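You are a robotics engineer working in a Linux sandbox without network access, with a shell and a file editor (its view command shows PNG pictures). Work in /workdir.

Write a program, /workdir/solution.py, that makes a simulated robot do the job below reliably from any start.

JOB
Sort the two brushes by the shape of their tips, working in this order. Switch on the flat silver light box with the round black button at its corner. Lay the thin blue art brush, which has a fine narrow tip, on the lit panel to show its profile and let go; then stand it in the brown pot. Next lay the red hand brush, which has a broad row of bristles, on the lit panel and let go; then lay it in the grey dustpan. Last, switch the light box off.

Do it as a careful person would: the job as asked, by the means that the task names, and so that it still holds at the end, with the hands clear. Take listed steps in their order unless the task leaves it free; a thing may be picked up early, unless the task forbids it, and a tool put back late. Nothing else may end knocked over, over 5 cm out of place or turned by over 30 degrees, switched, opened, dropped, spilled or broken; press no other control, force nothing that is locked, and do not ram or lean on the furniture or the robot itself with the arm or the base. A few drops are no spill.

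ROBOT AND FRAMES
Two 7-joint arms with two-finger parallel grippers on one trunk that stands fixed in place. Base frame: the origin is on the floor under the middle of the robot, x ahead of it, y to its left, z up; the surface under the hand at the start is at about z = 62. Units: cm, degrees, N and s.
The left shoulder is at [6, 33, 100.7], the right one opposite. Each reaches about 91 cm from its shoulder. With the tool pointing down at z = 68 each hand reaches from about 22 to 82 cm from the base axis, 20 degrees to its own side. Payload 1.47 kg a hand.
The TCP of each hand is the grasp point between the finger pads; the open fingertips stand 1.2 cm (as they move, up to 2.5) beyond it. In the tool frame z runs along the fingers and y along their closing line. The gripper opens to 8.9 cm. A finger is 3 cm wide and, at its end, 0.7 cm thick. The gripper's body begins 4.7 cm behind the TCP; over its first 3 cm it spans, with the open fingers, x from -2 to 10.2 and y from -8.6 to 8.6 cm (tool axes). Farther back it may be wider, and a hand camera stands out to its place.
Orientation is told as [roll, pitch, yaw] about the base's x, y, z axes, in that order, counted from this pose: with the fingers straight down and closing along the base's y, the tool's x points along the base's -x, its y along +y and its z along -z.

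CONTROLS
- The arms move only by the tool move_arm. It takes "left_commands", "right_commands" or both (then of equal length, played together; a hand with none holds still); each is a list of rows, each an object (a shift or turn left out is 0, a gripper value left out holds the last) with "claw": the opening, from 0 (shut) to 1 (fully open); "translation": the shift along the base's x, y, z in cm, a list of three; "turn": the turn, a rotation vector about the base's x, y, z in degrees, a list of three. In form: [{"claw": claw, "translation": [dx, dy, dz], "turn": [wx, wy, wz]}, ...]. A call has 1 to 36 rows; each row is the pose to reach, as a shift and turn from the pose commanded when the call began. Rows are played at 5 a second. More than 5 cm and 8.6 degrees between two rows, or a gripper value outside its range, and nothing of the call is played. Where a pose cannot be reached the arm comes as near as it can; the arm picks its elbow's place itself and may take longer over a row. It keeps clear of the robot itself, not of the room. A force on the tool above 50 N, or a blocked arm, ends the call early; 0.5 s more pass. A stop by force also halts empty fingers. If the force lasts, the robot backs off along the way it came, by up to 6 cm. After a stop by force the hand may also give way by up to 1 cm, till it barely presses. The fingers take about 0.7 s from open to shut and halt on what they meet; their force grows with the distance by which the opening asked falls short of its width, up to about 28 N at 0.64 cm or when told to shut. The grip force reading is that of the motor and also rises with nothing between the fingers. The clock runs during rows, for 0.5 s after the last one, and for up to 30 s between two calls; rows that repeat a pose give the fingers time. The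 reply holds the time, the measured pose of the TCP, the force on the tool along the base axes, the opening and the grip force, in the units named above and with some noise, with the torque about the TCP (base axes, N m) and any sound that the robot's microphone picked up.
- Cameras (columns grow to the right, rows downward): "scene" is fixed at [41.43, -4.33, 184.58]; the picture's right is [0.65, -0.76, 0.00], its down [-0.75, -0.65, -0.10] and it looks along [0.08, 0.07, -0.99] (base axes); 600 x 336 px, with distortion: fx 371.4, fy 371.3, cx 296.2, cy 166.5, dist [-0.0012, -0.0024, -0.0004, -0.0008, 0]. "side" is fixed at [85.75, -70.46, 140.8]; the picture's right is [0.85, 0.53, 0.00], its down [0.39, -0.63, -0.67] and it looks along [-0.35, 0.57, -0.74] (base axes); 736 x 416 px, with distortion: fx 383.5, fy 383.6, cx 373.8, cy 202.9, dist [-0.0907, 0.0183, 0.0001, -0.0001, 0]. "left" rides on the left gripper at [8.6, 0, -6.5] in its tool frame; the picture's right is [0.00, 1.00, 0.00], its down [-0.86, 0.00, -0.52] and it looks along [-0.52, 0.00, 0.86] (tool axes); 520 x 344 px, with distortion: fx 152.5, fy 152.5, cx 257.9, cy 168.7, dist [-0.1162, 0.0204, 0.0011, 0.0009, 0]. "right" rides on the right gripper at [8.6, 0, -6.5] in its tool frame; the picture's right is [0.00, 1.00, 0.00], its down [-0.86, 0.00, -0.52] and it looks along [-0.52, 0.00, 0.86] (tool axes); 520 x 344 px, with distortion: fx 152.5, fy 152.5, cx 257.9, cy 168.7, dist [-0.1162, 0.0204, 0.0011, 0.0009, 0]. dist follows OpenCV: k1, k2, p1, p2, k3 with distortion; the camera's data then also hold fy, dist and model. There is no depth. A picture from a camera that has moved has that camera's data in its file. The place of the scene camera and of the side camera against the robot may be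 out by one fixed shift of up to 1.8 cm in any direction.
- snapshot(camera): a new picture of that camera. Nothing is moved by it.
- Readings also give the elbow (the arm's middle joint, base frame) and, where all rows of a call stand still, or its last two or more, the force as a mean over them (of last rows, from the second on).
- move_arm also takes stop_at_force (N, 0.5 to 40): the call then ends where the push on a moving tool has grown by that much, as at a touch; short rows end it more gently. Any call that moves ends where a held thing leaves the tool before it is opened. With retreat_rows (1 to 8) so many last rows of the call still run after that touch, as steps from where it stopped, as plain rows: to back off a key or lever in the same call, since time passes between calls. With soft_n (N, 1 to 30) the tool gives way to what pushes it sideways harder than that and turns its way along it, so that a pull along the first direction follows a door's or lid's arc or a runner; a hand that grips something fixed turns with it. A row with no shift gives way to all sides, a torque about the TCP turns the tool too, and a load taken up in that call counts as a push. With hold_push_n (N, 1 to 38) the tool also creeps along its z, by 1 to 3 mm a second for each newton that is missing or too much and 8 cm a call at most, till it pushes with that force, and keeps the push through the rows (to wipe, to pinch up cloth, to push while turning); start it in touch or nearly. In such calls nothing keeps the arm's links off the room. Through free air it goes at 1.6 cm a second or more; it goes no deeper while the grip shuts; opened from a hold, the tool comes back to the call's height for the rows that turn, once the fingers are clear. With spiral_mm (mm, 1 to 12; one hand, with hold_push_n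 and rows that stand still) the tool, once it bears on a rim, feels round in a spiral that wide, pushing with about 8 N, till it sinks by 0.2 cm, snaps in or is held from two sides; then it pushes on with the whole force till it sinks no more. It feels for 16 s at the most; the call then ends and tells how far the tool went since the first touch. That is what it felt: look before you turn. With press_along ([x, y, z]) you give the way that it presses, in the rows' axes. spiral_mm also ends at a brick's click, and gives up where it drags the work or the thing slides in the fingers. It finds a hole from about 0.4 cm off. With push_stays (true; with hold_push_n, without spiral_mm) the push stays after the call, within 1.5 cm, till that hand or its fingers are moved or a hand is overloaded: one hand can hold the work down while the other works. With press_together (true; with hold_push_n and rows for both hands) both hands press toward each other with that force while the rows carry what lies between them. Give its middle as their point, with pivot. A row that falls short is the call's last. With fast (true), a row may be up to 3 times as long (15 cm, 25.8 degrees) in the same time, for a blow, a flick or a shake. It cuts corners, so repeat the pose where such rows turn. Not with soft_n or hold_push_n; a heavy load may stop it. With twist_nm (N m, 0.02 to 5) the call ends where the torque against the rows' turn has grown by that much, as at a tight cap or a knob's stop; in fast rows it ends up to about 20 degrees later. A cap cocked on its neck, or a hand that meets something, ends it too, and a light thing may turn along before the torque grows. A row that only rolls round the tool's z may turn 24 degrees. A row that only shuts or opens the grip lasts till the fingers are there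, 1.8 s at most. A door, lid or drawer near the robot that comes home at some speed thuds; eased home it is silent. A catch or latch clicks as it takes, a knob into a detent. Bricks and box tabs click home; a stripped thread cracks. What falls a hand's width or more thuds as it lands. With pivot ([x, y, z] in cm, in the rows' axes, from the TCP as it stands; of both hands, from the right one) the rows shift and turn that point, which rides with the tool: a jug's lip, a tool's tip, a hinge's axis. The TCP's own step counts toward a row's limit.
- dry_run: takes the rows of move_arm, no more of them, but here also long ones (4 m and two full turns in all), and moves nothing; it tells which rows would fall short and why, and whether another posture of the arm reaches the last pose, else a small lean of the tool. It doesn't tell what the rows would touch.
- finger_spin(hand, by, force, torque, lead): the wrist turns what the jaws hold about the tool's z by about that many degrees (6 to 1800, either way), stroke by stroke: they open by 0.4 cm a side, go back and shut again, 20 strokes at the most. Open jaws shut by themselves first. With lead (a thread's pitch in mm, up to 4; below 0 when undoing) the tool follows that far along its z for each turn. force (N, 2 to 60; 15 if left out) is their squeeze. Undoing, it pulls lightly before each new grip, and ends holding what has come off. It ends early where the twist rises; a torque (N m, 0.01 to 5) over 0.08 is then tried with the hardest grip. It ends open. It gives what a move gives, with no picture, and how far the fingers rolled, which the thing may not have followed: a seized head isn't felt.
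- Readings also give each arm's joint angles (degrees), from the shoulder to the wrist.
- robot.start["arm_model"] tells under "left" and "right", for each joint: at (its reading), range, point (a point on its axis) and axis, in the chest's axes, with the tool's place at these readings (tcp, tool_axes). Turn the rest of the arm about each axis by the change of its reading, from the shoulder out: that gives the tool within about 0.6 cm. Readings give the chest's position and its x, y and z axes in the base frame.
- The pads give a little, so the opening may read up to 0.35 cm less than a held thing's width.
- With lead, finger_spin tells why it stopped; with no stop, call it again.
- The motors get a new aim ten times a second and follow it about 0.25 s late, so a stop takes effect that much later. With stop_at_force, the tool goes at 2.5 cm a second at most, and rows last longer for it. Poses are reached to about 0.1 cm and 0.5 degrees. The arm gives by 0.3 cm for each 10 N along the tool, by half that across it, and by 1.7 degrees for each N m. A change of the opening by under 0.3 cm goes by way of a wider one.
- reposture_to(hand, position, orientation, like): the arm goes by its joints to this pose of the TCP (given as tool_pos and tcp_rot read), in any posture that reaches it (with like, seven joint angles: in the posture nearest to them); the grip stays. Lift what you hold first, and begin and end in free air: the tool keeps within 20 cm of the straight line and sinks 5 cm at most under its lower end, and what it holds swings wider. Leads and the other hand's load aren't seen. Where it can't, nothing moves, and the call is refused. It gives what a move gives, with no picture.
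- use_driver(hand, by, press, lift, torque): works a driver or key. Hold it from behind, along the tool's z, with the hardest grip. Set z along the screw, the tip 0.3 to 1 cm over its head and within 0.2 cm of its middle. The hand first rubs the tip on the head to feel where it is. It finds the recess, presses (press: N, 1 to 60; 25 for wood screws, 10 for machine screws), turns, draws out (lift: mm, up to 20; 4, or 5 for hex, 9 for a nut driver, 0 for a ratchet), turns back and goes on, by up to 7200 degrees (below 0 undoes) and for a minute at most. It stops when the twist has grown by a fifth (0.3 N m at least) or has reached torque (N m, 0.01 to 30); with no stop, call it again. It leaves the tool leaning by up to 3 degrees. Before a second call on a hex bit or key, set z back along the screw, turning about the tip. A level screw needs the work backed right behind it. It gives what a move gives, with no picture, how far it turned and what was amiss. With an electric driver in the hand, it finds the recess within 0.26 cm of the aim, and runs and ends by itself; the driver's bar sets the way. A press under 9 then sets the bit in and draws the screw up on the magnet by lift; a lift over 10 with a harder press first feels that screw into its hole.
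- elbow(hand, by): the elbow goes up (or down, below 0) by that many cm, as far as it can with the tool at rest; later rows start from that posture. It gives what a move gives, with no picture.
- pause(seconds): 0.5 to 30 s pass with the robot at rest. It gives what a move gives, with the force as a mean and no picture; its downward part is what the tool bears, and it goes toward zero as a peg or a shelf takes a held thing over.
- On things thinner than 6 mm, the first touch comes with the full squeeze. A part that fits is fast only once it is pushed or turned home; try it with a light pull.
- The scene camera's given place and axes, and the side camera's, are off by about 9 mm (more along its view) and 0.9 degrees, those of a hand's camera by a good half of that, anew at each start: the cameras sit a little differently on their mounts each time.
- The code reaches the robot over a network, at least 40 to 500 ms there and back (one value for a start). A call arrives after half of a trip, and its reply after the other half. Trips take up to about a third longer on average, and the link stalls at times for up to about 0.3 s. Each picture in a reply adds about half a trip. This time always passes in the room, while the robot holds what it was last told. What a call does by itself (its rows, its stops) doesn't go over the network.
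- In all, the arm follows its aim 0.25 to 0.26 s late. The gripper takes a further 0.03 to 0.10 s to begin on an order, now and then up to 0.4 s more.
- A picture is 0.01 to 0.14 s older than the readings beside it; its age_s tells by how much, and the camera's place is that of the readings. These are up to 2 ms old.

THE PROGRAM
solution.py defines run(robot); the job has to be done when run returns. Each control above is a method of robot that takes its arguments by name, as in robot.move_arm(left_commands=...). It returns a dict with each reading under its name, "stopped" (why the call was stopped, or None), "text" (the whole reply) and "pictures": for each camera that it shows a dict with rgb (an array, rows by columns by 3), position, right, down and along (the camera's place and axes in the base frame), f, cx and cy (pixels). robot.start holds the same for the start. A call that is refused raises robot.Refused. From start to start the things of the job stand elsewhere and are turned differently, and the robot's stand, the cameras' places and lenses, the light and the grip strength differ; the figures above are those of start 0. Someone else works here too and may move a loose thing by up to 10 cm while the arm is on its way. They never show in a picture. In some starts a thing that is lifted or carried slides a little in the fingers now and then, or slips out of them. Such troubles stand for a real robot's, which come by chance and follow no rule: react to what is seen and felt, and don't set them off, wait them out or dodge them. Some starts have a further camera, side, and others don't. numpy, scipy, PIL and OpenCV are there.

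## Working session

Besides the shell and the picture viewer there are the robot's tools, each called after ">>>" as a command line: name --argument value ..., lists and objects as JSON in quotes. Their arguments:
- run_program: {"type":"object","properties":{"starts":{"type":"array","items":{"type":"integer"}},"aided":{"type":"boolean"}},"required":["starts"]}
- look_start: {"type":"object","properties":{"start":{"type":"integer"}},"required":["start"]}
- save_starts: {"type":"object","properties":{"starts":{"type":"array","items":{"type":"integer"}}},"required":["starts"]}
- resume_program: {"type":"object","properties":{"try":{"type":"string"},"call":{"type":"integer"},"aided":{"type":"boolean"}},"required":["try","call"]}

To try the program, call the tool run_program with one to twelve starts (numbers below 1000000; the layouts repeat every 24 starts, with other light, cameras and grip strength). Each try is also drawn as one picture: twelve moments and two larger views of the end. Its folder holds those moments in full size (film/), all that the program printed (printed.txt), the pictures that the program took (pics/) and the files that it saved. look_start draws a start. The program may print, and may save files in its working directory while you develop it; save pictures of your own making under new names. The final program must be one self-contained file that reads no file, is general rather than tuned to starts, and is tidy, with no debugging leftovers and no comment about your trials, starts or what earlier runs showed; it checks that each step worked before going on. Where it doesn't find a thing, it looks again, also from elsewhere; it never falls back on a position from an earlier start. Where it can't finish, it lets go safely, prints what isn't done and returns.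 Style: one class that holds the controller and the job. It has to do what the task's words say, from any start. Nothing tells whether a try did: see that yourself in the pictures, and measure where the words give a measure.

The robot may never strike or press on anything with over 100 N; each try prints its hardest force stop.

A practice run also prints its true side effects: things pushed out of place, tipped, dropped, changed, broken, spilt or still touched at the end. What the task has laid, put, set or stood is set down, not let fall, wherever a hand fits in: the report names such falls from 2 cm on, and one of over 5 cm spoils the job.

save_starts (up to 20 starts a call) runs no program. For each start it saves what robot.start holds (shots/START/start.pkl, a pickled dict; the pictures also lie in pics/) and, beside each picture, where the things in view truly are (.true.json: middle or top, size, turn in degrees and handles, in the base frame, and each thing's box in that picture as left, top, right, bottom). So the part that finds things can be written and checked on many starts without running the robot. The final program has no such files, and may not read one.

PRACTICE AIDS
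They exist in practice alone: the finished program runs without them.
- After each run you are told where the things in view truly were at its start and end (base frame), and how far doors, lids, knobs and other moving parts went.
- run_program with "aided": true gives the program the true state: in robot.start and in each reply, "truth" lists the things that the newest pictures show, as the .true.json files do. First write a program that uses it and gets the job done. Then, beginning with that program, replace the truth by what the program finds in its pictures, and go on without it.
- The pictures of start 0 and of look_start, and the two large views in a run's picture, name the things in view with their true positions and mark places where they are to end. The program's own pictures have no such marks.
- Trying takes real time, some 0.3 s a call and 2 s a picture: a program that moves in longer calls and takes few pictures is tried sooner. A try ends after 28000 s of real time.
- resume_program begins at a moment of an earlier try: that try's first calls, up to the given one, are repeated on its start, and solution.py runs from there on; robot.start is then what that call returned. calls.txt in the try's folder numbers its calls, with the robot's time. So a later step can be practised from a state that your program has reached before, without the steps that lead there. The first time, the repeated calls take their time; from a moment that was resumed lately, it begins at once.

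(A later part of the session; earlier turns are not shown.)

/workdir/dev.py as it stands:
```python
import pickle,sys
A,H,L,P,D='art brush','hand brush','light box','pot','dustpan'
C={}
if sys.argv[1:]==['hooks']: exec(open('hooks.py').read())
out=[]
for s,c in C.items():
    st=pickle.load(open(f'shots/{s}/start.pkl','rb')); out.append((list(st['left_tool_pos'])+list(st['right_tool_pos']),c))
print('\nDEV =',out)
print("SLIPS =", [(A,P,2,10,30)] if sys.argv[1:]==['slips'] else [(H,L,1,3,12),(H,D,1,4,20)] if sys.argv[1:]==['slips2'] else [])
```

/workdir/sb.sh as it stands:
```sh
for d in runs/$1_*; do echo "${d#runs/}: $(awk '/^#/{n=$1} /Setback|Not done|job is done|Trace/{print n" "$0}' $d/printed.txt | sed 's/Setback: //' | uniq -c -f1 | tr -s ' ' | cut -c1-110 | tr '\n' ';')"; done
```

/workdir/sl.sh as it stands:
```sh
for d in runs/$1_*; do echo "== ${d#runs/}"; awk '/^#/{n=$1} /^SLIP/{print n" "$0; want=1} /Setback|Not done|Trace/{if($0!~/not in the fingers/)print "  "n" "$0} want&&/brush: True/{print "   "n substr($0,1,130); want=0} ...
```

>>> run_program --starts '[1,4,8,9,15,19,20,21]' --aided true

```text
start 1: the program ran to its end; ended at 382 s after 143 calls; force stops 0; side effects: none; picture: runs/035_start1/film.png
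truly, at the start (base frame, cm): light box power button middle [58.0, -6.5, 64.2], slid to -0.0 (shut 0.0, open 0.2); art brush middle [37.9, 30.8, 62.5], turned 91.0 degrees; light box top top [72.9, 10.0, 64.2], turned -90.0 degrees; brush water pot middle [52.1, 48.0, 66.2], turned -77.0 degrees; hand brush middle [46.0, 3.1, 65.9], turned -90.0 degrees; dustpan middle [66.6, -28.0, 65.2], turned 11.0 degrees; paper blending stump middle [66.0, 43.0, 62.7], turned -90.0 degrees; light box middle [72.0, 10.0, 63.1], turned -90.0 degrees
truly, at the end (base frame, cm): light box power button middle [58.0, -6.5, 64.2], slid to -0.0 (shut 0.0, open 0.2); art brush middle [52.9, 51.7, 71.9], turned 74.0 degrees; light box top top [72.9, 10.0, 64.2], turned -90.0 degrees; brush water pot middle [52.1, 48.0, 66.2], turned -77.0 degrees; hand brush middle [75.9, -25.5, 65.6], turned -130.0 degrees; dustpan middle [66.6, -28.0, 65.2], turned 11.0 degrees; cotton rag middle [38.5, -66.4, 80.3], its own corners [[26.5, -55.3, 80.3], [27.0, -76.9, 80.4], [48.9, -76.6, 80.3], [48.5, -55.1, 80.5]], 100% lying open
truly, parts that move: light box power button slides from 0 (shut) to 2 (open) mm: -0 at the start, -0 to 1.3 on the way, -0 at the end; top plan chest drawer slides from 0 (shut) to 613 (open) mm: 0 at the start, 0 to 0 on the way, 0 at the end; second plan chest drawer slides from 0 (shut) to 613 (open) mm: 0 at the start, 0 to 0 on the way, 0 at the end; third plan chest drawer slides from 0 (shut) to 613 (open) mm: 0 at the start, 0 to 0 on the way, 0 at the end; desk lamp switch slides from 0 (shut) to 2 (open) mm: -0 at the start, -0 to -0 on the way, -0 at the end; fourth plan chest drawer slides from 0 (shut) to 613 (open) mm: 0 at the start, 0 to 0 on the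 way, 0 at the end

start 4: the program ran to its end; ended at 322 s after 129 calls; force stops 0; side effects: none; picture: runs/035_start4/film.png
truly, at the start (base frame, cm): art brush middle [47.8, 23.1, 62.5], turned -43.0 degrees; light box top top [77.9, 5.0, 64.2], turned -90.0 degrees; brush water pot middle [53.7, 37.9, 66.2], turned -107.0 degrees; hand brush middle [51.0, -1.9, 65.9], turned -90.0 degrees; dustpan middle [57.0, -34.6, 65.2], turned 16.0 degrees
truly, at the end (base frame, cm): art brush middle [53.1, 41.6, 71.9], turned 95.0 degrees; light box top top [77.9, 5.0, 64.2], turned -90.0 degrees; brush water pot middle [53.7, 37.9, 66.2], turned -107.0 degrees; hand brush middle [66.1, -35.8, 64.2], turned 137.0 degrees; dustpan middle [57.0, -34.7, 65.2], turned 16.0 degrees
truly, parts that move: top plan chest drawer slides from 0 (shut) to 613 (open) mm: 0 at the start, 0 to 0 on the way, 0 at the end; second plan chest drawer slides from 0 (shut) to 613 (open) mm: 0 at the start, 0 to 0 on the way, 0 at the end; light box power button slides from 0 (shut) to 2 (open) mm: -0 at the start, -0 to 1.4 on the way, -0 at the end; third plan chest drawer slides from 0 (shut) to 613 (open) mm: 0 at the start, 0 to 0 on the way, 0 at the end; desk lamp switch slides from 0 (shut) to 2 (open) mm: -0 at the start, -0 to -0 on the way, -0 at the end

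start 8: the program ran to its end; ended at 479 s after 177 calls; force stops 0; side effects: none; picture: runs/035_start8/film.png
truly, at the start (base frame, cm): art brush middle [48.5, 20.3, 62.5], turned -52.0 degrees; light box top top [77.9, 10.0, 64.2], turned -90.0 degrees; brush water pot middle [59.4, 37.4, 66.2], turned -174.0 degrees; hand brush middle [48.1, -6.8, 65.9], turned -92.0 degrees; dustpan middle [71.5, -26.9, 65.2], turned -174.0 degrees
truly, at the end (base frame, cm): light box power button middle [63.0, -6.5, 64.2], slid to -0.0 (shut 0.0, open 0.2); art brush middle [61.4, 40.5, 71.8], turned 59.0 degrees; light box top top [77.9, 10.0, 64.2], turned -90.0 degrees; brush water pot middle [59.4, 37.4, 66.2], turned -174.0 degrees; hand brush middle [61.5, -27.7, 65.3], turned 146.0 degrees; dustpan middle [71.5, -26.9, 65.2], turned -174.0 degrees; fixative sprayer trigger middle [19.5, -65.7, 98.0], turned to -0.0 degrees (shut 0.0, open 20.0); fixative sprayer middle [21.0, -63.0, 91.2], turned 60.0 degrees; cotton rag middle [43.5, -66.4, 80.3], its own corners [[31.5, -55.3, 80.3], [32.0, -76.9, 80.4], [53.9, -76.6, 80.3], [53.5, -55.1, 80.5]], 100% lying open
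truly, parts that move: top plan chest drawer slides from 0 (shut) to 613 (open) mm: 0 at the start, 0 to 0 on the way, 0 at the end; second plan chest drawer slides from 0 (shut) to 613 (open) mm: 0 at the start, 0 to 0 on the way, 0 at the end; light box power button slides from 0 (shut) to 2 (open) mm: -0 at the start, -0 to 1.2 on the way, -0 at the end; third plan chest drawer slides from 0 (shut) to 613 (open) mm: 0 at the start, 0 to 0 on the way, 0 at the end; fixative sprayer trigger turns from 0 (shut) to 20 (open) degrees: -0 at the start, -0 to -0 on the way, -0 at the end; desk lamp switch slides from 0 (shut) to 2 (open) mm: -0 at the start, -0 to -0 on the way, -0 at the end

start 9: the program ran to its end; ended at 365 s after 134 calls; force stops 0; side effects: none; picture: runs/035_start9/film.png
truly, at the start (base frame, cm): light box power button middle [58.0, -6.5, 64.2], slid to -0.0 (shut 0.0, open 0.2); art brush middle [37.5, 4.2, 62.5], turned 90.0 degrees; light box top top [72.9, 10.0, 64.2], turned -90.0 degrees; brush water pot middle [50.9, 49.8, 66.2], turned 131.0 degrees; hand brush middle [46.0, 3.1, 65.9], turned -90.0 degrees; dustpan middle [81.6, -30.4, 65.2], turned 162.0 degrees; paper blending stump middle [66.0, 43.0, 62.7], turned -90.0 degrees; light box middle [72.0, 10.0, 63.1], turned -90.0 degrees; desk lamp middle [80.5, 40.0, 84.8], turned -65.0 degrees; top plan chest drawer middle [65.5, 7.0, 53.2], slid to 0.0 (shut 0.0, open 61.3)
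truly, at the end (base frame, cm): light box power button middle [58.0, -6.5, 64.2], slid to -0.0 (shut 0.0, open 0.2); art brush middle [51.4, 53.5, 71.8], turned 82.0 degrees; light box top top [72.9, 10.0, 64.2], turned -90.0 degrees; brush water pot middle [50.9, 49.8, 66.2], turned 131.0 degrees; hand brush middle [73.3, -27.4, 65.4], turned -161.0 degrees; dustpan middle [81.6, -30.4, 65.2], turned 162.0 degrees; cotton rag middle [38.5, -66.4, 80.3], its own corners [[26.5, -55.3, 80.3], [27.0, -76.9, 80.4], [48.9, -76.6, 80.3], [48.5, -55.1, 80.5]], 100% lying open
truly, parts that move: light box power button slides from 0 (shut) to 2 (open) mm: -0 at the start, -0 to 1.4 on the way, -0 at the end; top plan chest drawer slides from 0 (shut) to 613 (open) mm: 0 at the start, 0 to 0 on the way, 0 at the end; second plan chest drawer slides from 0 (shut) to 613 (open) mm: 0 at the start, 0 to 0 on the way, 0 at the end; third plan chest drawer slides from 0 (shut) to 613 (open) mm: 0 at the start, 0 to 0 on the way, 0 at the end; fourth plan chest drawer slides from 0 (shut) to 613 (open) mm: 0 at the start, 0 to 0 on the way, 0 at the end; desk lamp switch slides from 0 (shut) to 2 (open) mm: -0 at the start, -0 to -0 on the way, -0 at the end

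start 15: the program ran to its end; ended at 296 s after 109 calls; force stops 0; side effects: hand brush was dropped, not set down; picture: runs/035_start15/film.png
truly, at the start (base frame, cm): light box power button middle [32.9, -49.1, 64.2], slid to -0.0 (shut 0.0, open 0.2); art brush middle [37.8, -15.8, 62.5], turned -129.0 degrees; light box top top [55.1, -48.0, 64.2], turned -135.0 degrees; brush water pot middle [69.9, -6.9, 66.2], turned 50.0 degrees; hand brush middle [31.2, -33.9, 65.9], turned -135.0 degrees; dustpan middle [33.4, -80.6, 65.2], turned -50.0 degrees; cotton rag middle [-23.3, -77.7, 80.3], its own corners [[-23.9, -61.4, 80.3], [-38.8, -77.0, 80.4], [-23.1, -92.3, 80.3], [-8.2, -76.8, 80.5]], 100% lying open
truly, at the end (base frame, cm): light box power button middle [32.9, -49.1, 64.2], slid to -0.0 (shut 0.0, open 0.2); art brush middle [73.7, -7.0, 71.8], turned 1.0 degrees; light box top top [55.1, -48.0, 64.2], turned -135.0 degrees; brush water pot middle [69.9, -6.9, 66.2], turned 50.0 degrees; hand brush middle [57.4, -88.1, 63.8], turned -138.0 degrees; dustpan middle [33.4, -80.6, 65.2], turned -50.0 degrees
truly, parts that move: light box power button slides from 0 (shut) to 2 (open) mm: -0 at the start, -0 to 1.5 on the way, -0 at the end; top plan chest drawer slides from 0 (shut) to 613 (open) mm: 0 at the start, 0 to 0 on the way, 0 at the end; second plan chest drawer slides from 0 (shut) to 613 (open) mm: 0 at the start, 0 to 0 on the way, 0 at the end; third plan chest drawer slides from 0 (shut) to 613 (open) mm: 0 at the start, 0 to 0 on the way, 0 at the end; desk lamp switch slides from 0 (shut) to 2 (open) mm: -0 at the start, -0 to -0 on the way, -0 at the end; fourth plan chest drawer slides from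 0 (shut) to 613 (open) mm: 0 at the start, 0 to 0 on the way, 0 at the end

start 19: the program ran to its end; ended at 449 s after 188 calls; force stops 0; side effects: brush on the floor; brush was dropped, not set down; picture: runs/035_start19/film.png
truly, at the start (base frame, cm): light box power button middle [58.0, -11.5, 64.2], slid to -0.0 (shut 0.0, open 0.2); art brush middle [38.4, 9.2, 62.5], turned -85.0 degrees; light box top top [72.9, 5.0, 64.2], turned -90.0 degrees; brush water pot middle [52.1, 45.0, 66.2], turned 29.0 degrees; hand brush middle [46.0, -1.9, 65.9], turned -90.0 degrees; dustpan middle [78.8, -34.6, 65.2], turned 166.0 degrees; light box middle [72.0, 5.0, 63.1], turned -90.0 degrees; paper blending stump middle [66.0, 38.0, 62.7], turned -90.0 degrees; desk lamp middle [80.5, 35.0, 84.8], turned -65.0 degrees; top plan chest drawer middle [65.5, 2.0, 53.2], slid to 0.0 (shut 0.0, open 61.3)
truly, at the end (base frame, cm): art brush middle [65.9, 52.9, 0.3], turned 177.0 degrees; light box top top [72.9, 5.0, 64.2], turned -90.0 degrees; brush water pot middle [52.1, 45.0, 66.2], turned 29.0 degrees; hand brush middle [46.0, -1.9, 65.9], turned -90.0 degrees; dustpan middle [78.8, -34.6, 65.2], turned 166.0 degrees
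truly, parts that move: light box power button slides from 0 (shut) to 2 (open) mm: -0 at the start, -0 to 1.4 on the way, -0 at the end; top plan chest drawer slides from 0 (shut) to 613 (open) mm: 0 at the start, 0 to 0 on the way, 0 at the end; second plan chest drawer slides from 0 (shut) to 613 (open) mm: 0 at the start, 0 to 0 on the way, 0 at the end; third plan chest drawer slides from 0 (shut) to 613 (open) mm: 0 at the start, 0 to 0 on the way, 0 at the end; desk lamp switch slides from 0 (shut) to 2 (open) mm: -0 at the start, -0 to -0 on the way, -0 at the end

start 20: the program ran to its end; ended at 300 s after 123 calls; force stops 0; side effects: none; picture: runs/035_start20/film.png
truly, at the start (base frame, cm): light box power button middle [58.0, -16.5, 64.2], slid to -0.0 (shut 0.0, open 0.2); art brush middle [43.0, 15.0, 62.5], turned -90.0 degrees; light box top top [72.9, 0.0, 64.2], turned -90.0 degrees; brush water pot middle [54.1, 36.9, 66.2], turned 6.0 degrees; hand brush middle [49.7, -1.3, 65.9], turned -102.0 degrees; dustpan middle [55.1, -41.4, 65.2], turned -8.0 degrees; paper blending stump middle [66.0, 33.0, 62.7], turned -90.0 degrees; light box middle [72.0, 0.0, 63.1], turned -90.0 degrees; desk lamp middle [80.5, 30.0, 84.8], turned -65.0 degrees
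truly, at the end (base frame, cm): light box power button middle [58.0, -16.5, 64.2], slid to -0.0 (shut 0.0, open 0.2); art brush middle [56.3, 39.9, 71.9], turned 59.0 degrees; light box top top [72.9, 0.0, 64.2], turned -90.0 degrees; brush water pot middle [54.1, 36.9, 66.2], turned 6.0 degrees; hand brush middle [63.6, -39.5, 64.2], turned -129.0 degrees; dustpan middle [55.1, -41.4, 65.2], turned -8.0 degrees
truly, parts that move: light box power button slides from 0 (shut) to 2 (open) mm: -0 at the start, -0 to 1.5 on the way, -0 at the end; top plan chest drawer slides from 0 (shut) to 613 (open) mm: 0 at the start, 0 to 0 on the way, 0 at the end; second plan chest drawer slides from 0 (shut) to 613 (open) mm: 0 at the start, 0 to 0 on the way, 0 at the end; third plan chest drawer slides from 0 (shut) to 613 (open) mm: 0 at the start, 0 to 0 on the way, 0 at the end; desk lamp switch slides from 0 (shut) to 2 (open) mm: -0 at the start, -0 to -0 on the way, -0 at the end; fourth plan chest drawer slides from 0 (shut) to 613 (open) mm: 0 at the start, 0 to 0 on the way, 0 at the end

start 21: the program ran to its end; ended at 296 s after 121 calls; force stops 0; side effects: none; picture: runs/035_start21/film.png
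truly, at the start (base frame, cm): light box power button middle [53.0, -11.5, 64.2], slid to -0.0 (shut 0.0, open 0.2); art brush middle [38.0, 20.0, 62.5], turned -90.0 degrees; light box top top [67.9, 5.0, 64.2], turned -90.0 degrees; brush water pot middle [43.1, 45.0, 66.2], turned 151.0 degrees; hand brush middle [46.9, 12.7, 65.9], turned -93.0 degrees; dustpan middle [49.6, -37.4, 65.2], turned 179.0 degrees; paper blending stump middle [61.0, 38.0, 62.7], turned -90.0 degrees; desk lamp middle [75.5, 35.0, 84.8], turned -65.0 degrees; light box middle [67.0, 5.0, 63.1], turned -90.0 degrees; top plan chest drawer middle [60.5, 2.0, 53.2], slid to 0.0 (shut 0.0, open 61.3)
truly, at the end (base frame, cm): light box power button middle [53.0, -11.5, 64.2], slid to -0.0 (shut 0.0, open 0.2); art brush middle [44.2, 48.6, 71.8], turned 74.0 degrees; light box top top [67.9, 5.0, 64.2], turned -90.0 degrees; brush water pot middle [43.1, 45.0, 66.2], turned 151.0 degrees; hand brush middle [41.7, -40.3, 64.2], turned 60.0 degrees; dustpan middle [49.6, -37.4, 65.2], turned 179.0 degrees
truly, parts that move: light box power button slides from 0 (shut) to 2 (open) mm: -0 at the start, -0 to 1.4 on the way, -0 at the end; top plan chest drawer slides from 0 (shut) to 613 (open) mm: 0 at the start, 0 to 0 on the way, 0 at the end; second plan chest drawer slides from 0 (shut) to 613 (open) mm: 0 at the start, 0 to 0 on the way, 0 at the end; third plan chest drawer slides from 0 (shut) to 613 (open) mm: 0 at the start, 0 to 0 on the way, 0 at the end; fourth plan chest drawer slides from 0 (shut) to 613 (open) mm: 0 at the start, 0 to 0 on the way, 0 at the end; desk lamp switch slides from 0 (shut) to 2 (open) mm: -0 at the start, -0 to -0 on the way, -0 at the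 end
```

```bash
cd /workdir; ls; cat build.sh; ./sl.sh 035; ./sb.sh 035; ls -d */ | head -50
```

```text
bak
bd.py
build.sh
debug_tail.py
dev.py
dm.py
ds.py
e1.txt
e2.sh
e2.txt
eb.py
ec.py
ed.py
ef.py
eg.py
eg1.txt
eg2.txt
eh.py
es.py
ev.py
f.txt
f0.txt
f1.txt
f2.txt
fs.sh
fz.py
fz.sh
fz1.txt
hooks.py
kin.py
layouts.pkl
lg.py
m.py
mm.py
mont.py
mv.sh
pics
probe_base.py
res0.pkl
res16.pkl
rp.py
runs
sb.sh
shots
sl.sh
solution.py
src
start0
starts.pkl
t1.py
t10.py
t11.py
t12.py
t13.py
t14.py
t15.py
t16.py
t17.py
t18.py
t19.py
t2.py
t20.py
t21.py
t22.py
t23.py
t24.py
t25.py
t26.py
t27.py
t3.py
t4.py
t5.py
t6.py
t7.py
t8.py
t9.py
tab.py
tp.py
tv.py
tvs.py
v
vis.py
#!/bin/bash
cd /workdir
if [ "$1" = final ]; then cat src/*.py > solution.py; else cat src/*.py debug_tail.py > solution.py; python3 dev.py $1 >> solution.py; fi
python3 -c "import solution" && wc -l solution.py
== 035_start1
#60 SLIP at [58.8  2.5 74.3 90.3  0.1] edge 19.9 pot [52.2 47.2] w 0.02
   #62   hand brush: True [ 64.6   4.1  64.2 268.7] brush on its back d0.8 sc [0, (0.96, 1.0), 0, 0] err [0.2 0.1] 1 tilt 176
  #67 Setback: the hand brush is not between the fingers
#98 SLIP at [  67.2   -4.2   74.  -101.2  -15.1] edge 28.3 pot [52.2 47.2] w 0.0
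   #104   hand brush: True [ 43.  -42.2  62.  331.2] brush on its back d11.0 sc [0, (0.61, 0.74), 0, 0, 0, 0, 0, 0, 0, 0, 0, 0] err [-24.
== 035_start15
#59 SLIP at [  41.4  -41.8   75.6 -150.6   15. ] edge 21.1 pot [69.2 -6.7] w 0.0
   #61   hand brush: True [ 42.4 -40.2  64.2 209.5]  d1.1 sc [(0.96, 1.0), 0, 0, (0.58, 1.0)] err [ 0.3 -0.3] 0 tilt 0
#85 SLIP at [  43.3  -74.9   76.5 -340.2    0. ] edge 45.8 pot [69.2 -6.7] w 0.0
   #87   hand brush: True [ 55.5 -87.1  62.  219. ] brush on its left d2.7 sc [(0.52, 0.7), 0, (0.61, 0.76), (0.52, 1.0)] err [-1.9  1. 
  #89 Setback: no way to take the hand brush
  #109 Not done: lay the hand brush in the dustpan
== 035_start19
  #41 Setback: the art brush is not between the fingers
  #83 Setback: the art brush was not found
  #188 Not done: stand the art brush in the pot; lay the hand brush on the lit panel; lay the hand brush in the dustpan
== 035_start20
#63 SLIP at [  57.2   -4.2   73.8 -279.    -0.2] edge 18.6 pot [53.7 36.2] w 0.0
   #65   hand brush: True [ 50.4  -3.1  62.  272.2] brush on its left d0.9 sc [(0.65, 1.0), (0.69, 1.0), (1.0, 1.0), (0.64, 0.81)] err [
#98 SLIP at [ 67.5 -17.3  71.5 -99.4   0. ] edge 28.9 pot [53.7 36.2] w 0.01
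   #100   hand brush: True [ 66.7 -11.1  64.2 261.9] brush on its left d0.7 sc [(0.5, 0.81), 0, (0.96, 1.0), (0.68, 1.0)] err [-1.1  0.2]
== 035_start21
#68 SLIP at [  61.6    2.6   78.2 -270.8    0. ] edge 27.9 pot [43.3 44.1] w 0.0
   #70   hand brush: True [ 68.3  -2.1  64.2 109.1] brush on its right d0.8 sc [0, 0, 0, (0.53, 1.0)] err [  3.1 -12.9] 179 tilt 90
#93 SLIP at [  51.1  -10.5   73.1 -217.     0.1] edge 17.6 pot [43.3 44.1] w 0.0
   #95   hand brush: True [ 47.5  -8.4  62.  320.9] brush on its left d1.1 sc [(0.66, 1.0), 0, (0.97, 1.0), (0.65, 0.82)] err [-1.  -0.6
== 035_start4
#73 SLIP at [ 56.2  -2.6  74.2 270.1  15.1] edge 12.1 pot [53.6 37.1] w 0.0
   #75   hand brush: True [ 54.4  -0.7  62.  269.3]  d0.9 sc [(0.97, 1.0), 0, 0, (0.54, 1.0)] err [-0.  0.] -1 tilt 0
#102 SLIP at [  60.   -33.5   76.8 -273.8   25. ] edge 15.9 pot [53.6 37.1] w 0.0
   #104   hand brush: True [ 66.2 -31.6  62.  233.8] brush on its right d1.1 sc [(0.65, 1.0), (0.73, 0.96), 0, (1.0, 1.0)] err [ 0.9 -0.2
== 035_start8
#69 SLIP at [  61.4    0.2   74.8 -108.5  -29.9] edge 16.4 pot [58.8 37.1] w 0.02
   #72   hand brush: True [ 50.5   8.4  62.  254. ] brush on its back d1.4 sc [0, (0.77, 0.82), 0, 0] err [0.  0.8] -0 tilt 177
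  #101 Setback: the hand brush was not seen to lie still
  #126 Setback: the hand brush is no longer where it was
#145 SLIP at [  70.4   -3.5   74.1 -161.9  -30.1] edge 25.4 pot [58.8 37.1] w 0.02
   #148   hand brush: True [ 76.7  -1.3  64.2 205. ] brush on its back d1.1 sc [0, (0.95, 1.0), (0.68, 1.0), (0.67, 1.0)] err [ 0.3 -0.4]
  #167 Setback: the light box did not switch
== 035_start9
#57 SLIP at [64.9  5.5 77.3 89.9  0. ] edge 25.0 pot [50.9 48.9] w 0.01
   #59   hand brush: True [ 75.8   7.4  64.2 267.6] brush on its back d0.8 sc [0, (0.84, 1.0), 0, 0] err [ 0.4 -0.1] -1 tilt 177
  #64 Setback: the hand brush is not between the fingers
#112 SLIP at [  67.7  -16.    73.2 -137.2  -14.8] edge 27.8 pot [50.9 48.9] w 0.0
   #114   hand brush: True [ 71.7 -12.6  62.  210.3] brush on its back d0.8 sc [0, (0.89, 1.0), 0, (0.66, 1.0)] err [ 0.  -0.7] -3 tilt 1
035_start1:  1 #60 the hand brush is not in the fingers; 1 #67 the hand brush is not between the fingers; 1 #98 the hand brush is not in the fingers; 1 #143 The job is done.;
035_start15:  2 #59 the hand brush is not in the fingers; 7 #89 no way to take the hand brush; 1 #109 Not done: lay the hand brush in the dustpan;
035_start19:  1 #41 the art brush is not between the fingers; 1 #62 the art brush is not in the fingers; 6 #83 the art brush was not found; 1 #188 Not done: stand the art brush in the pot; lay the hand brush on the lit panel; lay the hand brush in t;
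035_start20:  3 #63 the hand brush is not in the fingers; 1 #123 The job is done.;
035_start21:  2 #68 the hand brush is not in the fingers; 1 #121 The job is done.;
035_start4:  1 #30 the art brush is not in the fingers; 2 #73 the hand brush is not in the fingers; 1 #129 The job is done.;
035_start8:  1 #69 the hand brush is not in the fingers; 2 #101 the hand brush was not seen to lie still; 1 #126 the hand brush is no longer where it was; 1 #145 the hand brush is not in the fingers; 1 #167 the light box did not switch; 1 #177 The job is done.;
035_start9:  1 #57 the hand brush is not in the fingers; 1 #64 the hand brush is not between the fingers; 1 #112 the hand brush is not in the fingers; 1 #134 The job is done.;
bak/
pics/
runs/
shots/
src/
start0/
v/
```

```bash
cd /workdir; ls runs | tail -12; ls runs/035_start19 runs/035_start19/film; grep -v '^$' runs/035_start19/printed.txt | cut -c1-220 | head -120
```

```text
034_start2
034_start22
034_start6
034_start9
035_start1
035_start15
035_start19
035_start20
035_start21
035_start4
035_start8
035_start9
runs/035_start19:
calls.txt
film
film.png
pics
printed.txt
record.pkl
solution.py

runs/035_start19/film:
00_0s.png
01_14s.png
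02_41s.png
03_73s.png
04_108s.png
05_139s.png
06_179s.png
07_219s.png
08_266s.png
09_326s.png
10_393s.png
11_449s.png
#1 snap scene
#2 snap left
#3 snap right
   light box: True [ 71.5   5.   62.  359.1]  d2.4 sc [(0.89, 0.92), 0, (0.76, 0.88), 0, (0.85, 0.95), 0] err [-0.5 -0. ] -1 tilt 0
   pot: True [52.  45.1 62.   0. ]  d1.6 sc [0, (0.75, 1.0), 0] err [-0.1  0.1] -0 tilt 0
   dustpan: True [ 78.8 -34.6  62.  166.1]  d1.7 sc [(0.62, 0.72), (0.83, 1.0), (0.98, 1.0)] err [-0. -0.] 0 tilt 0
   hand brush: True [ 45.9  -1.7  62.  269.9]  d1.6 sc [(0.85, 0.89), (0.99, 1.0), (1.0, 1.0)] err [-0.1  0.2] -0 tilt 0
   art brush: True [ 38.5   8.9  62.  275.3]  d1.1 sc [0, (0.86, 1.0), (0.75, 0.76)] err [ 0.1 -0.3] 0 tilt 0
#4 repo l t8 p[50.13, 18.3, 91.64] r[0.0, -0.1, -0.2] F[-0.9, -0.3, 1.1] w8.91 q[30, 2, -11, 123, 1, 55, -162] 
#5 move l t11 p[47.44, 17.05, 110.4] r[-0.1, -13.6, 3.5] F[0.2, 0.6, 0.1] w8.91 q[32, -17, -6, 115, -9, 70, -149] 
#6 move r t14 p[47.88, -18.2, 110.45] r[-0.1, -14.2, -4.8] F[-0.6, 0.1, 0.3] w8.87 q[-87, 33, 128, 113, -37, 80, -128] 
#7 snap scene
#8 snap left
#9 snap right
   find_lamp [] -> True [71.4 30.1 98.5  0. ] (0.0s)
   pot: True [52.  45.1 62.   0. ]  d1.6 sc [(0.53, 1.0), (0.65, 1.0), (0.73, 1.0)] err [-0.1  0.1] -0 tilt 0
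   dustpan: True [ 78.8 -34.6  62.  166.1]  d1.7 sc [(0.87, 1.0), (0.94, 1.0), (0.98, 1.0)] err [-0. -0.] 0 tilt 0
   hand brush: True [ 45.9  -1.7  62.  269.9]  d1.6 sc [(0.96, 1.0), (0.99, 1.0), (1.0, 1.0)] err [-0.1  0.2] -0 tilt 0
   art brush: True [ 38.5   8.9  62.  275.3]  d1.1 sc [0, (0.74, 1.0), (0.8, 1.0)] err [ 0.1 -0.3] 0 tilt 0
#10 move r t23 p[44.98, -33.54, 109.75] r[0.0, 0.0, -28.9] F[0.5, -0.1, -0.2] w8.87 q[-55, -25, 42, 112, 16, 87, -167] 
#11 repo r t25 p[44.98, -33.61, 109.69] r[0.1, 0.2, -29.0] F[0.0, 0.7, 0.2] w8.87 q[0, -17, -1, 113, 0, 84, -152] 
#12 move l t29 p[57.23, -11.34, 84.87] r[0.3, 0.2, 45.2] F[-0.1, -0.6, 0.1] w0.0 q[40, 50, 2, 63, -1, 68, -93] 
#13 snap left
   pot: True [52.  45.1 62.   0. ]  d1.6 sc [(0.7, 1.0)] err [-0.1  0.1] -0 tilt 0
   dustpan: True [ 79.8 -34.2  62.  166.9]  d1.5 sc [(0.99, 1.0)] err [1.  0.4] 1 tilt 0
   hand brush: True [ 46.1  -2.2  62.  270.8]  d1.0 sc [(0.99, 1.0)] err [ 0.1 -0.3] 1 tilt 0
   art brush: True [ 38.5   8.8  62.  275.2]  d1.3 sc [(0.67, 1.0)] err [ 0.1 -0.4] 0 tilt 0
   glow [] -> 0.9418551921844482  (0.0s)
#14 move l t32 p[58.08, -11.58, 69.79] r[0.0, 0.0, 45.2] F[-0.2, -0.1, -0.7] w0.0 q[40, 65, 0, 62, 0, 54, -94] 
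#15 move l t36 p[58.13, -11.58, 66.66] r[-0.1, 0.0, 45.2] F[0.6, 0.0, 1.9] w0.0 q[40, 69, 1, 59, -1, 52, -94] stopped in row 12 (left hand): the force on the tool changed by as much as was asked; the commanded pose now l
#16 move l t38 p[57.9, -11.54, 84.7] r[0.0, 0.0, 45.2] F[-0.1, -0.5, -0.3] w0.0 q[39, 51, 2, 61, -2, 68, -93] 
#17 snap left
   glow [] -> 1.7126834392547607  (0.0s)
#18 move l t42 p[61.76, -1.3, 83.97] r[0.0, -20.0, 29.9] F[0.0, 0.6, -0.5] w8.87 q[42, 38, -7, 88, -19, 47, -101] 
#19 snap left
   light box: True [ 72.2   5.   62.  360.2]  d1.0 sc [(0.74, 0.95), (1.0, 1.0)] err [ 0.2 -0. ] 0 tilt 0
   plan_grasp ['art brush', 'light box'] -> (np.float64(7.631368838976111), 'right', array([-7. , -0. ,  2.8,  0. , 11. ]), 0)  (2.8s)
#20 move l t49 p[44.83, 32.55, 109.63] r[-0.1, -0.2, 27.4] F[-0.3, 1.0, -0.3] w8.87 q[21, -18, -17, 113, -5, 84, -147] 
#21 move r t55 p[37.58, 18.02, 76.62] r[0.2, -11.0, -84.8] F[0.5, -0.1, 0.5] w3.08 q[51, 47, 12, 82, -18, 62, -25] 
#22 snap right
   pot: False [52.  45.1 62.   0. ]  d1.6 sc [0] 
   dustpan: False [ 79.8 -34.2  62.  166.9]  d1.5 sc [0] 
   hand brush: False [ 46.1  -2.2  62.  270.8]  d1.0 sc [0] 
   art brush: True [ 38.3   9.3  62.  275.2]  d0.8 sc [(0.89, 1.0), 0] err [-0.1  0.1] 0 tilt 0
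#23 move r t58 p[37.49, 17.93, 73.72] r[0.2, -11.0, -84.8] F[-0.2, -0.1, 0.3] w3.08 q[52, 49, 12, 83, -18, 59, -24] 
#24 move r t64 p[37.65, 16.28, 64.72] r[0.2, -11.0, -84.8] F[-0.1, -0.5, 1.2] w3.08 q[51, 58, 10, 84, -20, 49, -23] stopped in row 23 (right hand): the force on the tool changed by as much as was asked; the commanded pos
#25 snap right
   between_fingers ['right', 'art brush'] -> True  (0.0s)
#26 move r t66 p[37.63, 16.23, 64.75] r[0.2, -10.9, -84.7] F[0.2, 0.1, 1.1] w0.44 q[51, 58, 10, 84, -20, 49, -23] 
#27 move r t68 p[37.65, 16.24, 68.75] r[-0.3, -10.9, -84.6] F[-0.4, 0.8, -0.5] w0.44 q[50, 53, 11, 86, -20, 53, -24] 
   plan_ending ['light box'] -> (np.float64(6.534139629973046), array([ 69. ,  -4.8,  67. , 465.2,  11. ]))  (0.5s)
#28 move r t73 p[55.69, -0.02, 74.97] r[-0.2, -11.1, -160.3] F[0.1, -0.3, 0.2] w0.44 q[32, 48, 0, 81, 3, 62, 11] 
#29 move r t77 p[69.06, -4.8, 75.05] r[-0.1, -11.1, 105.3] F[0.1, -0.2, -1.1] w0.44 q[28, 60, -12, 63, 25, 59, 83] 
#30 move r t82 p[69.0, -4.78, 66.94] r[-0.1, -11.1, 105.3] F[1.4, 0.4, 1.1] w0.44 q[27, 70, -10, 59, 26, 53, 82] stopped in row 21 (right hand): the force on the tool changed by as much as was asked; the commanded pose n
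   set_down [] -> -0.0640080546931614  (0.0s)
#31 move r t84 p[68.98, -4.79, 66.94] r[-0.1, -11.1, 105.3] F[0.5, 0.3, -0.4] w3.08 q[27, 70, -10, 59, 26, 53, 82] 
#32 move r t87 p[69.52, -7.07, 78.78] r[-0.1, -11.1, 105.3] F[0.0, -0.3, -0.7] w3.08 q[26, 56, -12, 64, 24, 62, 82] 
#33 snap right
   pot: True [52.  45.1 62.   0. ]  d1.6 sc [(0.51, 0.97)] err [-0.1  0.1] -0 tilt 0
   dustpan: False [ 79.8 -34.2  62.  166.9]  d1.5 sc [0] 
   hand brush: True [ 47.4  -2.4  62.  271.6]  d1.1 sc [(0.69, 1.0)] err [ 1.4 -0.5] 2 tilt 0
   art brush: True [ 67.3   2.5  64.2 104.3]  d0.8 sc [(0.98, 1.0), 0] err [0.3 0.4] -2 tilt 18
   panel_has_moved [] -> False  (0.0s)
   plan_grasp ['art brush', 'pot'] -> (np.float64(6.636313561295001), 'left', array([  1.4,   0. ,   2.9,   0. , -22. ]), 0)  (0.5s)
   plan_grasp ['art brush', 'pot'] -> (np.float64(6.636313561295001), 'left', array([  1.4,   0. ,   2.9,   0. , -22. ]), 0)  (0.5s)
#34 move r t94 p[61.74, -28.14, 94.28] r[0.0, -5.7, -141.8] F[-0.2, -0.3, 0.0] w8.87 q[8, 22, -2, 91, -2, 72, -32] 
#35 move r t99 p[45.04, -33.62, 109.71] r[-0.1, 0.1, -29.0] F[-0.2, 0.3, 0.8] w8.87 q[5, -17, -5, 113, -2, 84, -150] 
#36 elbo l t100 p[44.85, 32.48, 109.64] r[0.0, -0.2, 27.3] F[0.6, 0.3, 0.8] w8.87 q[21, -18, -17, 113, -5, 84, -147] 
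#37 move l t105 p[65.54, 8.35, 78.16] r[-0.1, 21.8, 104.6] F[-0.1, -0.3, -0.3] w3.06 q[20, 40, -2, 95, 33, 37, -82] 
#38 snap left
   pot: False [52.  45.1 62.   0. ]  d1.6 sc [0] 
   dustpan: False [ 79.8 -34.2  62.  166.9]  d1.5 sc [0] 
   hand brush: True [ 46.6  -1.9  62.  271. ]  d1.0 sc [(0.92, 1.0)] err [0.6 0. ] 1 tilt 0
   art brush: True [ 67.2   2.6  64.2 106.8]  d0.6 sc [(0.95, 1.0), 0] err [0.2 0.5] 1 tilt 18
#39 move l t108 p[65.61, 7.25, 75.42] r[-0.2, 21.7, 106.7] F[0.3, 0.6, 0.0] w3.06 q[21, 44, -1, 95, 34, 33, -81] 
#40 move l t114 p[66.53, 4.11, 67.07] r[-0.2, 21.7, 106.7] F[0.5, 1.0, -0.1] w3.06 q[22, 58, 2, 85, 34, 28, -80] stopped in row 23 (left hand): the force on the tool changed by as much as was asked; the commanded pose no
#41 snap left
   between_fingers ['left', 'art brush'] -> False  (0.0s)
Setback: the art brush is not between the fingers
#42 move l t116 p[65.61, 7.38, 75.48] r[0.3, 21.7, 106.9] F[0.0, 0.0, -0.3] w3.06 q[19, 44, 0, 94, 33, 33, -80] 
#43 move l t122 p[63.69, 0.74, 83.97] r[-0.1, 0.1, 30.3] F[1.1, -0.1, -0.8] w8.82 q[27, 45, 3, 72, -2, 62, -120] 
#44 snap left
   art brush: True [71.8 -1.8 64.2 98.2]  d0.9 sc [(0.95, 1.0), 0] err [-0.1  0.2] 1 tilt 18
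   plan_grasp ['art brush', 'pot'] -> (np.float64(7.4705084045033985), 'left', array([  1.4,   0. ,   2.9,   0. , -22. ]), 25)  (0.5s)
   plan_grasp ['art brush', 'light box'] -> (np.float64(7.4942790388176475), 'left', array([ -0.1,   0. ,   2.9,   0. , -22. ]), 25)  (2.2s)
   plan_grasp ['art brush', 'pot'] -> (np.float64(7.4705084045033985), 'left', array([  1.4,   0. ,   2.9,   0. , -22. ]), 25)  (0.6s)
#45 move l t130 p[68.8, 3.25, 78.32] r[0.3, 22.3, 123.6] F[1.1, -0.8, 0.9] w4.66 q[27, 46, -5, 88, 30, 31, -56] 
#46 snap left
   pot: False [52.  45.1 62.   0. ]  d1.6 sc [0] 
   dustpan: False [ 79.8 -34.2  62.  166.9]  d1.5 sc [0] 
   hand brush: False [ 46.6  -1.9  62.  271. ]  d1.0 sc [0] 
   art brush: True [71.7 -1.6 64.2 99.2]  d0.6 sc [(0.97, 1.0), 0] err [-0.2  0.4] 2 tilt 18
#47 move l t133 p[69.25, 2.58, 75.5] r[0.3, 22.3, 124.6] F[0.7, -0.1, -0.7] w4.66 q[28, 50, -6, 85, 33, 30, -57] 
#48 move l t139 p[71.17, -0.26, 67.17] r[0.3, 22.2, 124.6] F[0.7, -0.3, -0.1] w4.66 q[28, 67, -4, 69, 32, 28, -54] 
#49 snap left
   between_fingers ['left', 'art brush'] -> True  (0.0s)
#50 move l t141 p[71.19, -0.25, 67.22] r[0.3, 22.3, 124.6] F[-0.1, 0.4, 0.1] w0.92 q[28, 67, -4, 69, 32, 28, -54] 
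#51 move l t143 p[71.18, -0.25, 67.21] r[0.3, 22.2, 124.6] F[0.0, -0.8, -0.3] w3.09 q[28, 67, -4, 69, 32, 28, -54] 
#52 move l t145 p[68.66, 3.55, 78.38] r[0.3, 22.3, 125.1] F[-0.1, -0.3, 0.7] w3.09 q[28, 45, -5, 88, 31, 30, -55] 
   plan_grasp ['art brush', 'pot'] -> (np.float64(2.56944977204875), 'left', array([  2.9,   0. ,   2.9,   0. , -22. ]), 0)  (0.5s)
#53 move l t148 p[67.79, 4.71, 78.27] r[0.4, 22.2, 125.1] F[-0.7, -0.3, -0.4] w3.09 q[28, 43, -6, 92, 33, 30, -58] 
#54 snap left
   pot: False [52.  45.1 62.   0. ]  d1.6 sc [0] 
   dustpan: False [ 79.8 -34.2  62.  166.9]  d1.5 sc [0] 
   hand brush: False [ 46.6  -1.9  62.  271. ]  d1.0 sc [0] 
   art brush: True [ 72.5  -1.4  64.2 122.3]  d0.6 sc [(0.98, 1.0), 0] err [0.1 0.6] -2 tilt 18
#55 move l t152 p[69.18, 3.97, 75.44] r[0.3, 22.1, 122.8] F[-0.3, 0.4, -0.2] w3.09 q[26, 50, -4, 86, 32, 30, -60] 
#56 move l t157 p[70.9, 1.19, 67.08] r[0.3, 22.1, 122.7] F[-0.2, 1.0, 0.4] w3.09 q[26, 65, -3, 72, 31, 28, -58] stopped in row 23 (left hand): the force on the tool changed by as much as was asked; the commanded pose now
#57 snap left
   between_fingers ['left', 'art brush'] -> True  (0.0s)
#58 move l t159 p[70.93, 1.23, 67.1] r[0.3, 22.1, 122.8] F[0.2, 0.7, -0.1] w0.88 q[26, 65, -3, 72, 31, 28, -58] 
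#59 move l t161 p[70.93, 1.2, 71.13] r[-0.2, 22.2, 122.6] F[-0.7, 0.2, 0.5] w0.88 q[27, 60, -4, 75, 30, 29, -56] 
   plan_ending ['pot'] -> (np.float64(1.521438963818794), array([52.3, 46. , 77.1, 75. , 56. ]))  (0.0s)
#60 move l t167 p[50.45, 39.19, 88.63] r[0.3, -41.1, 74.9] F[0.0, 0.0, 1.1] w0.8 q[41, 2, -33, 135, -54, 52, -59] 
#61 snap left
   in hand: off [0.6 0.  0.5] tilt 62
   dustpan: False [ 79.8 -34.2  62.  166.9]  d1.5 sc [0] 
   hand brush: False [ 46.6  -1.9  62.  271. ]  d1.0 sc [0] 
   pot: True [52.3 45.1 62.   0. ]  d1.3 sc [(0.55, 0.87)] err [0.2 0.1] -0 tilt 0
#62 move l t170 p[50.8, 40.28, 88.48] r[0.2, -43.8, 74.8] F[-0.2, -0.4, -1.5] w0.01 q[40, 4, -33, 135, -57, 52, -57] stopped in row 3 (left hand): the held thing left the tool; the commanded pose is now the measured one 
```

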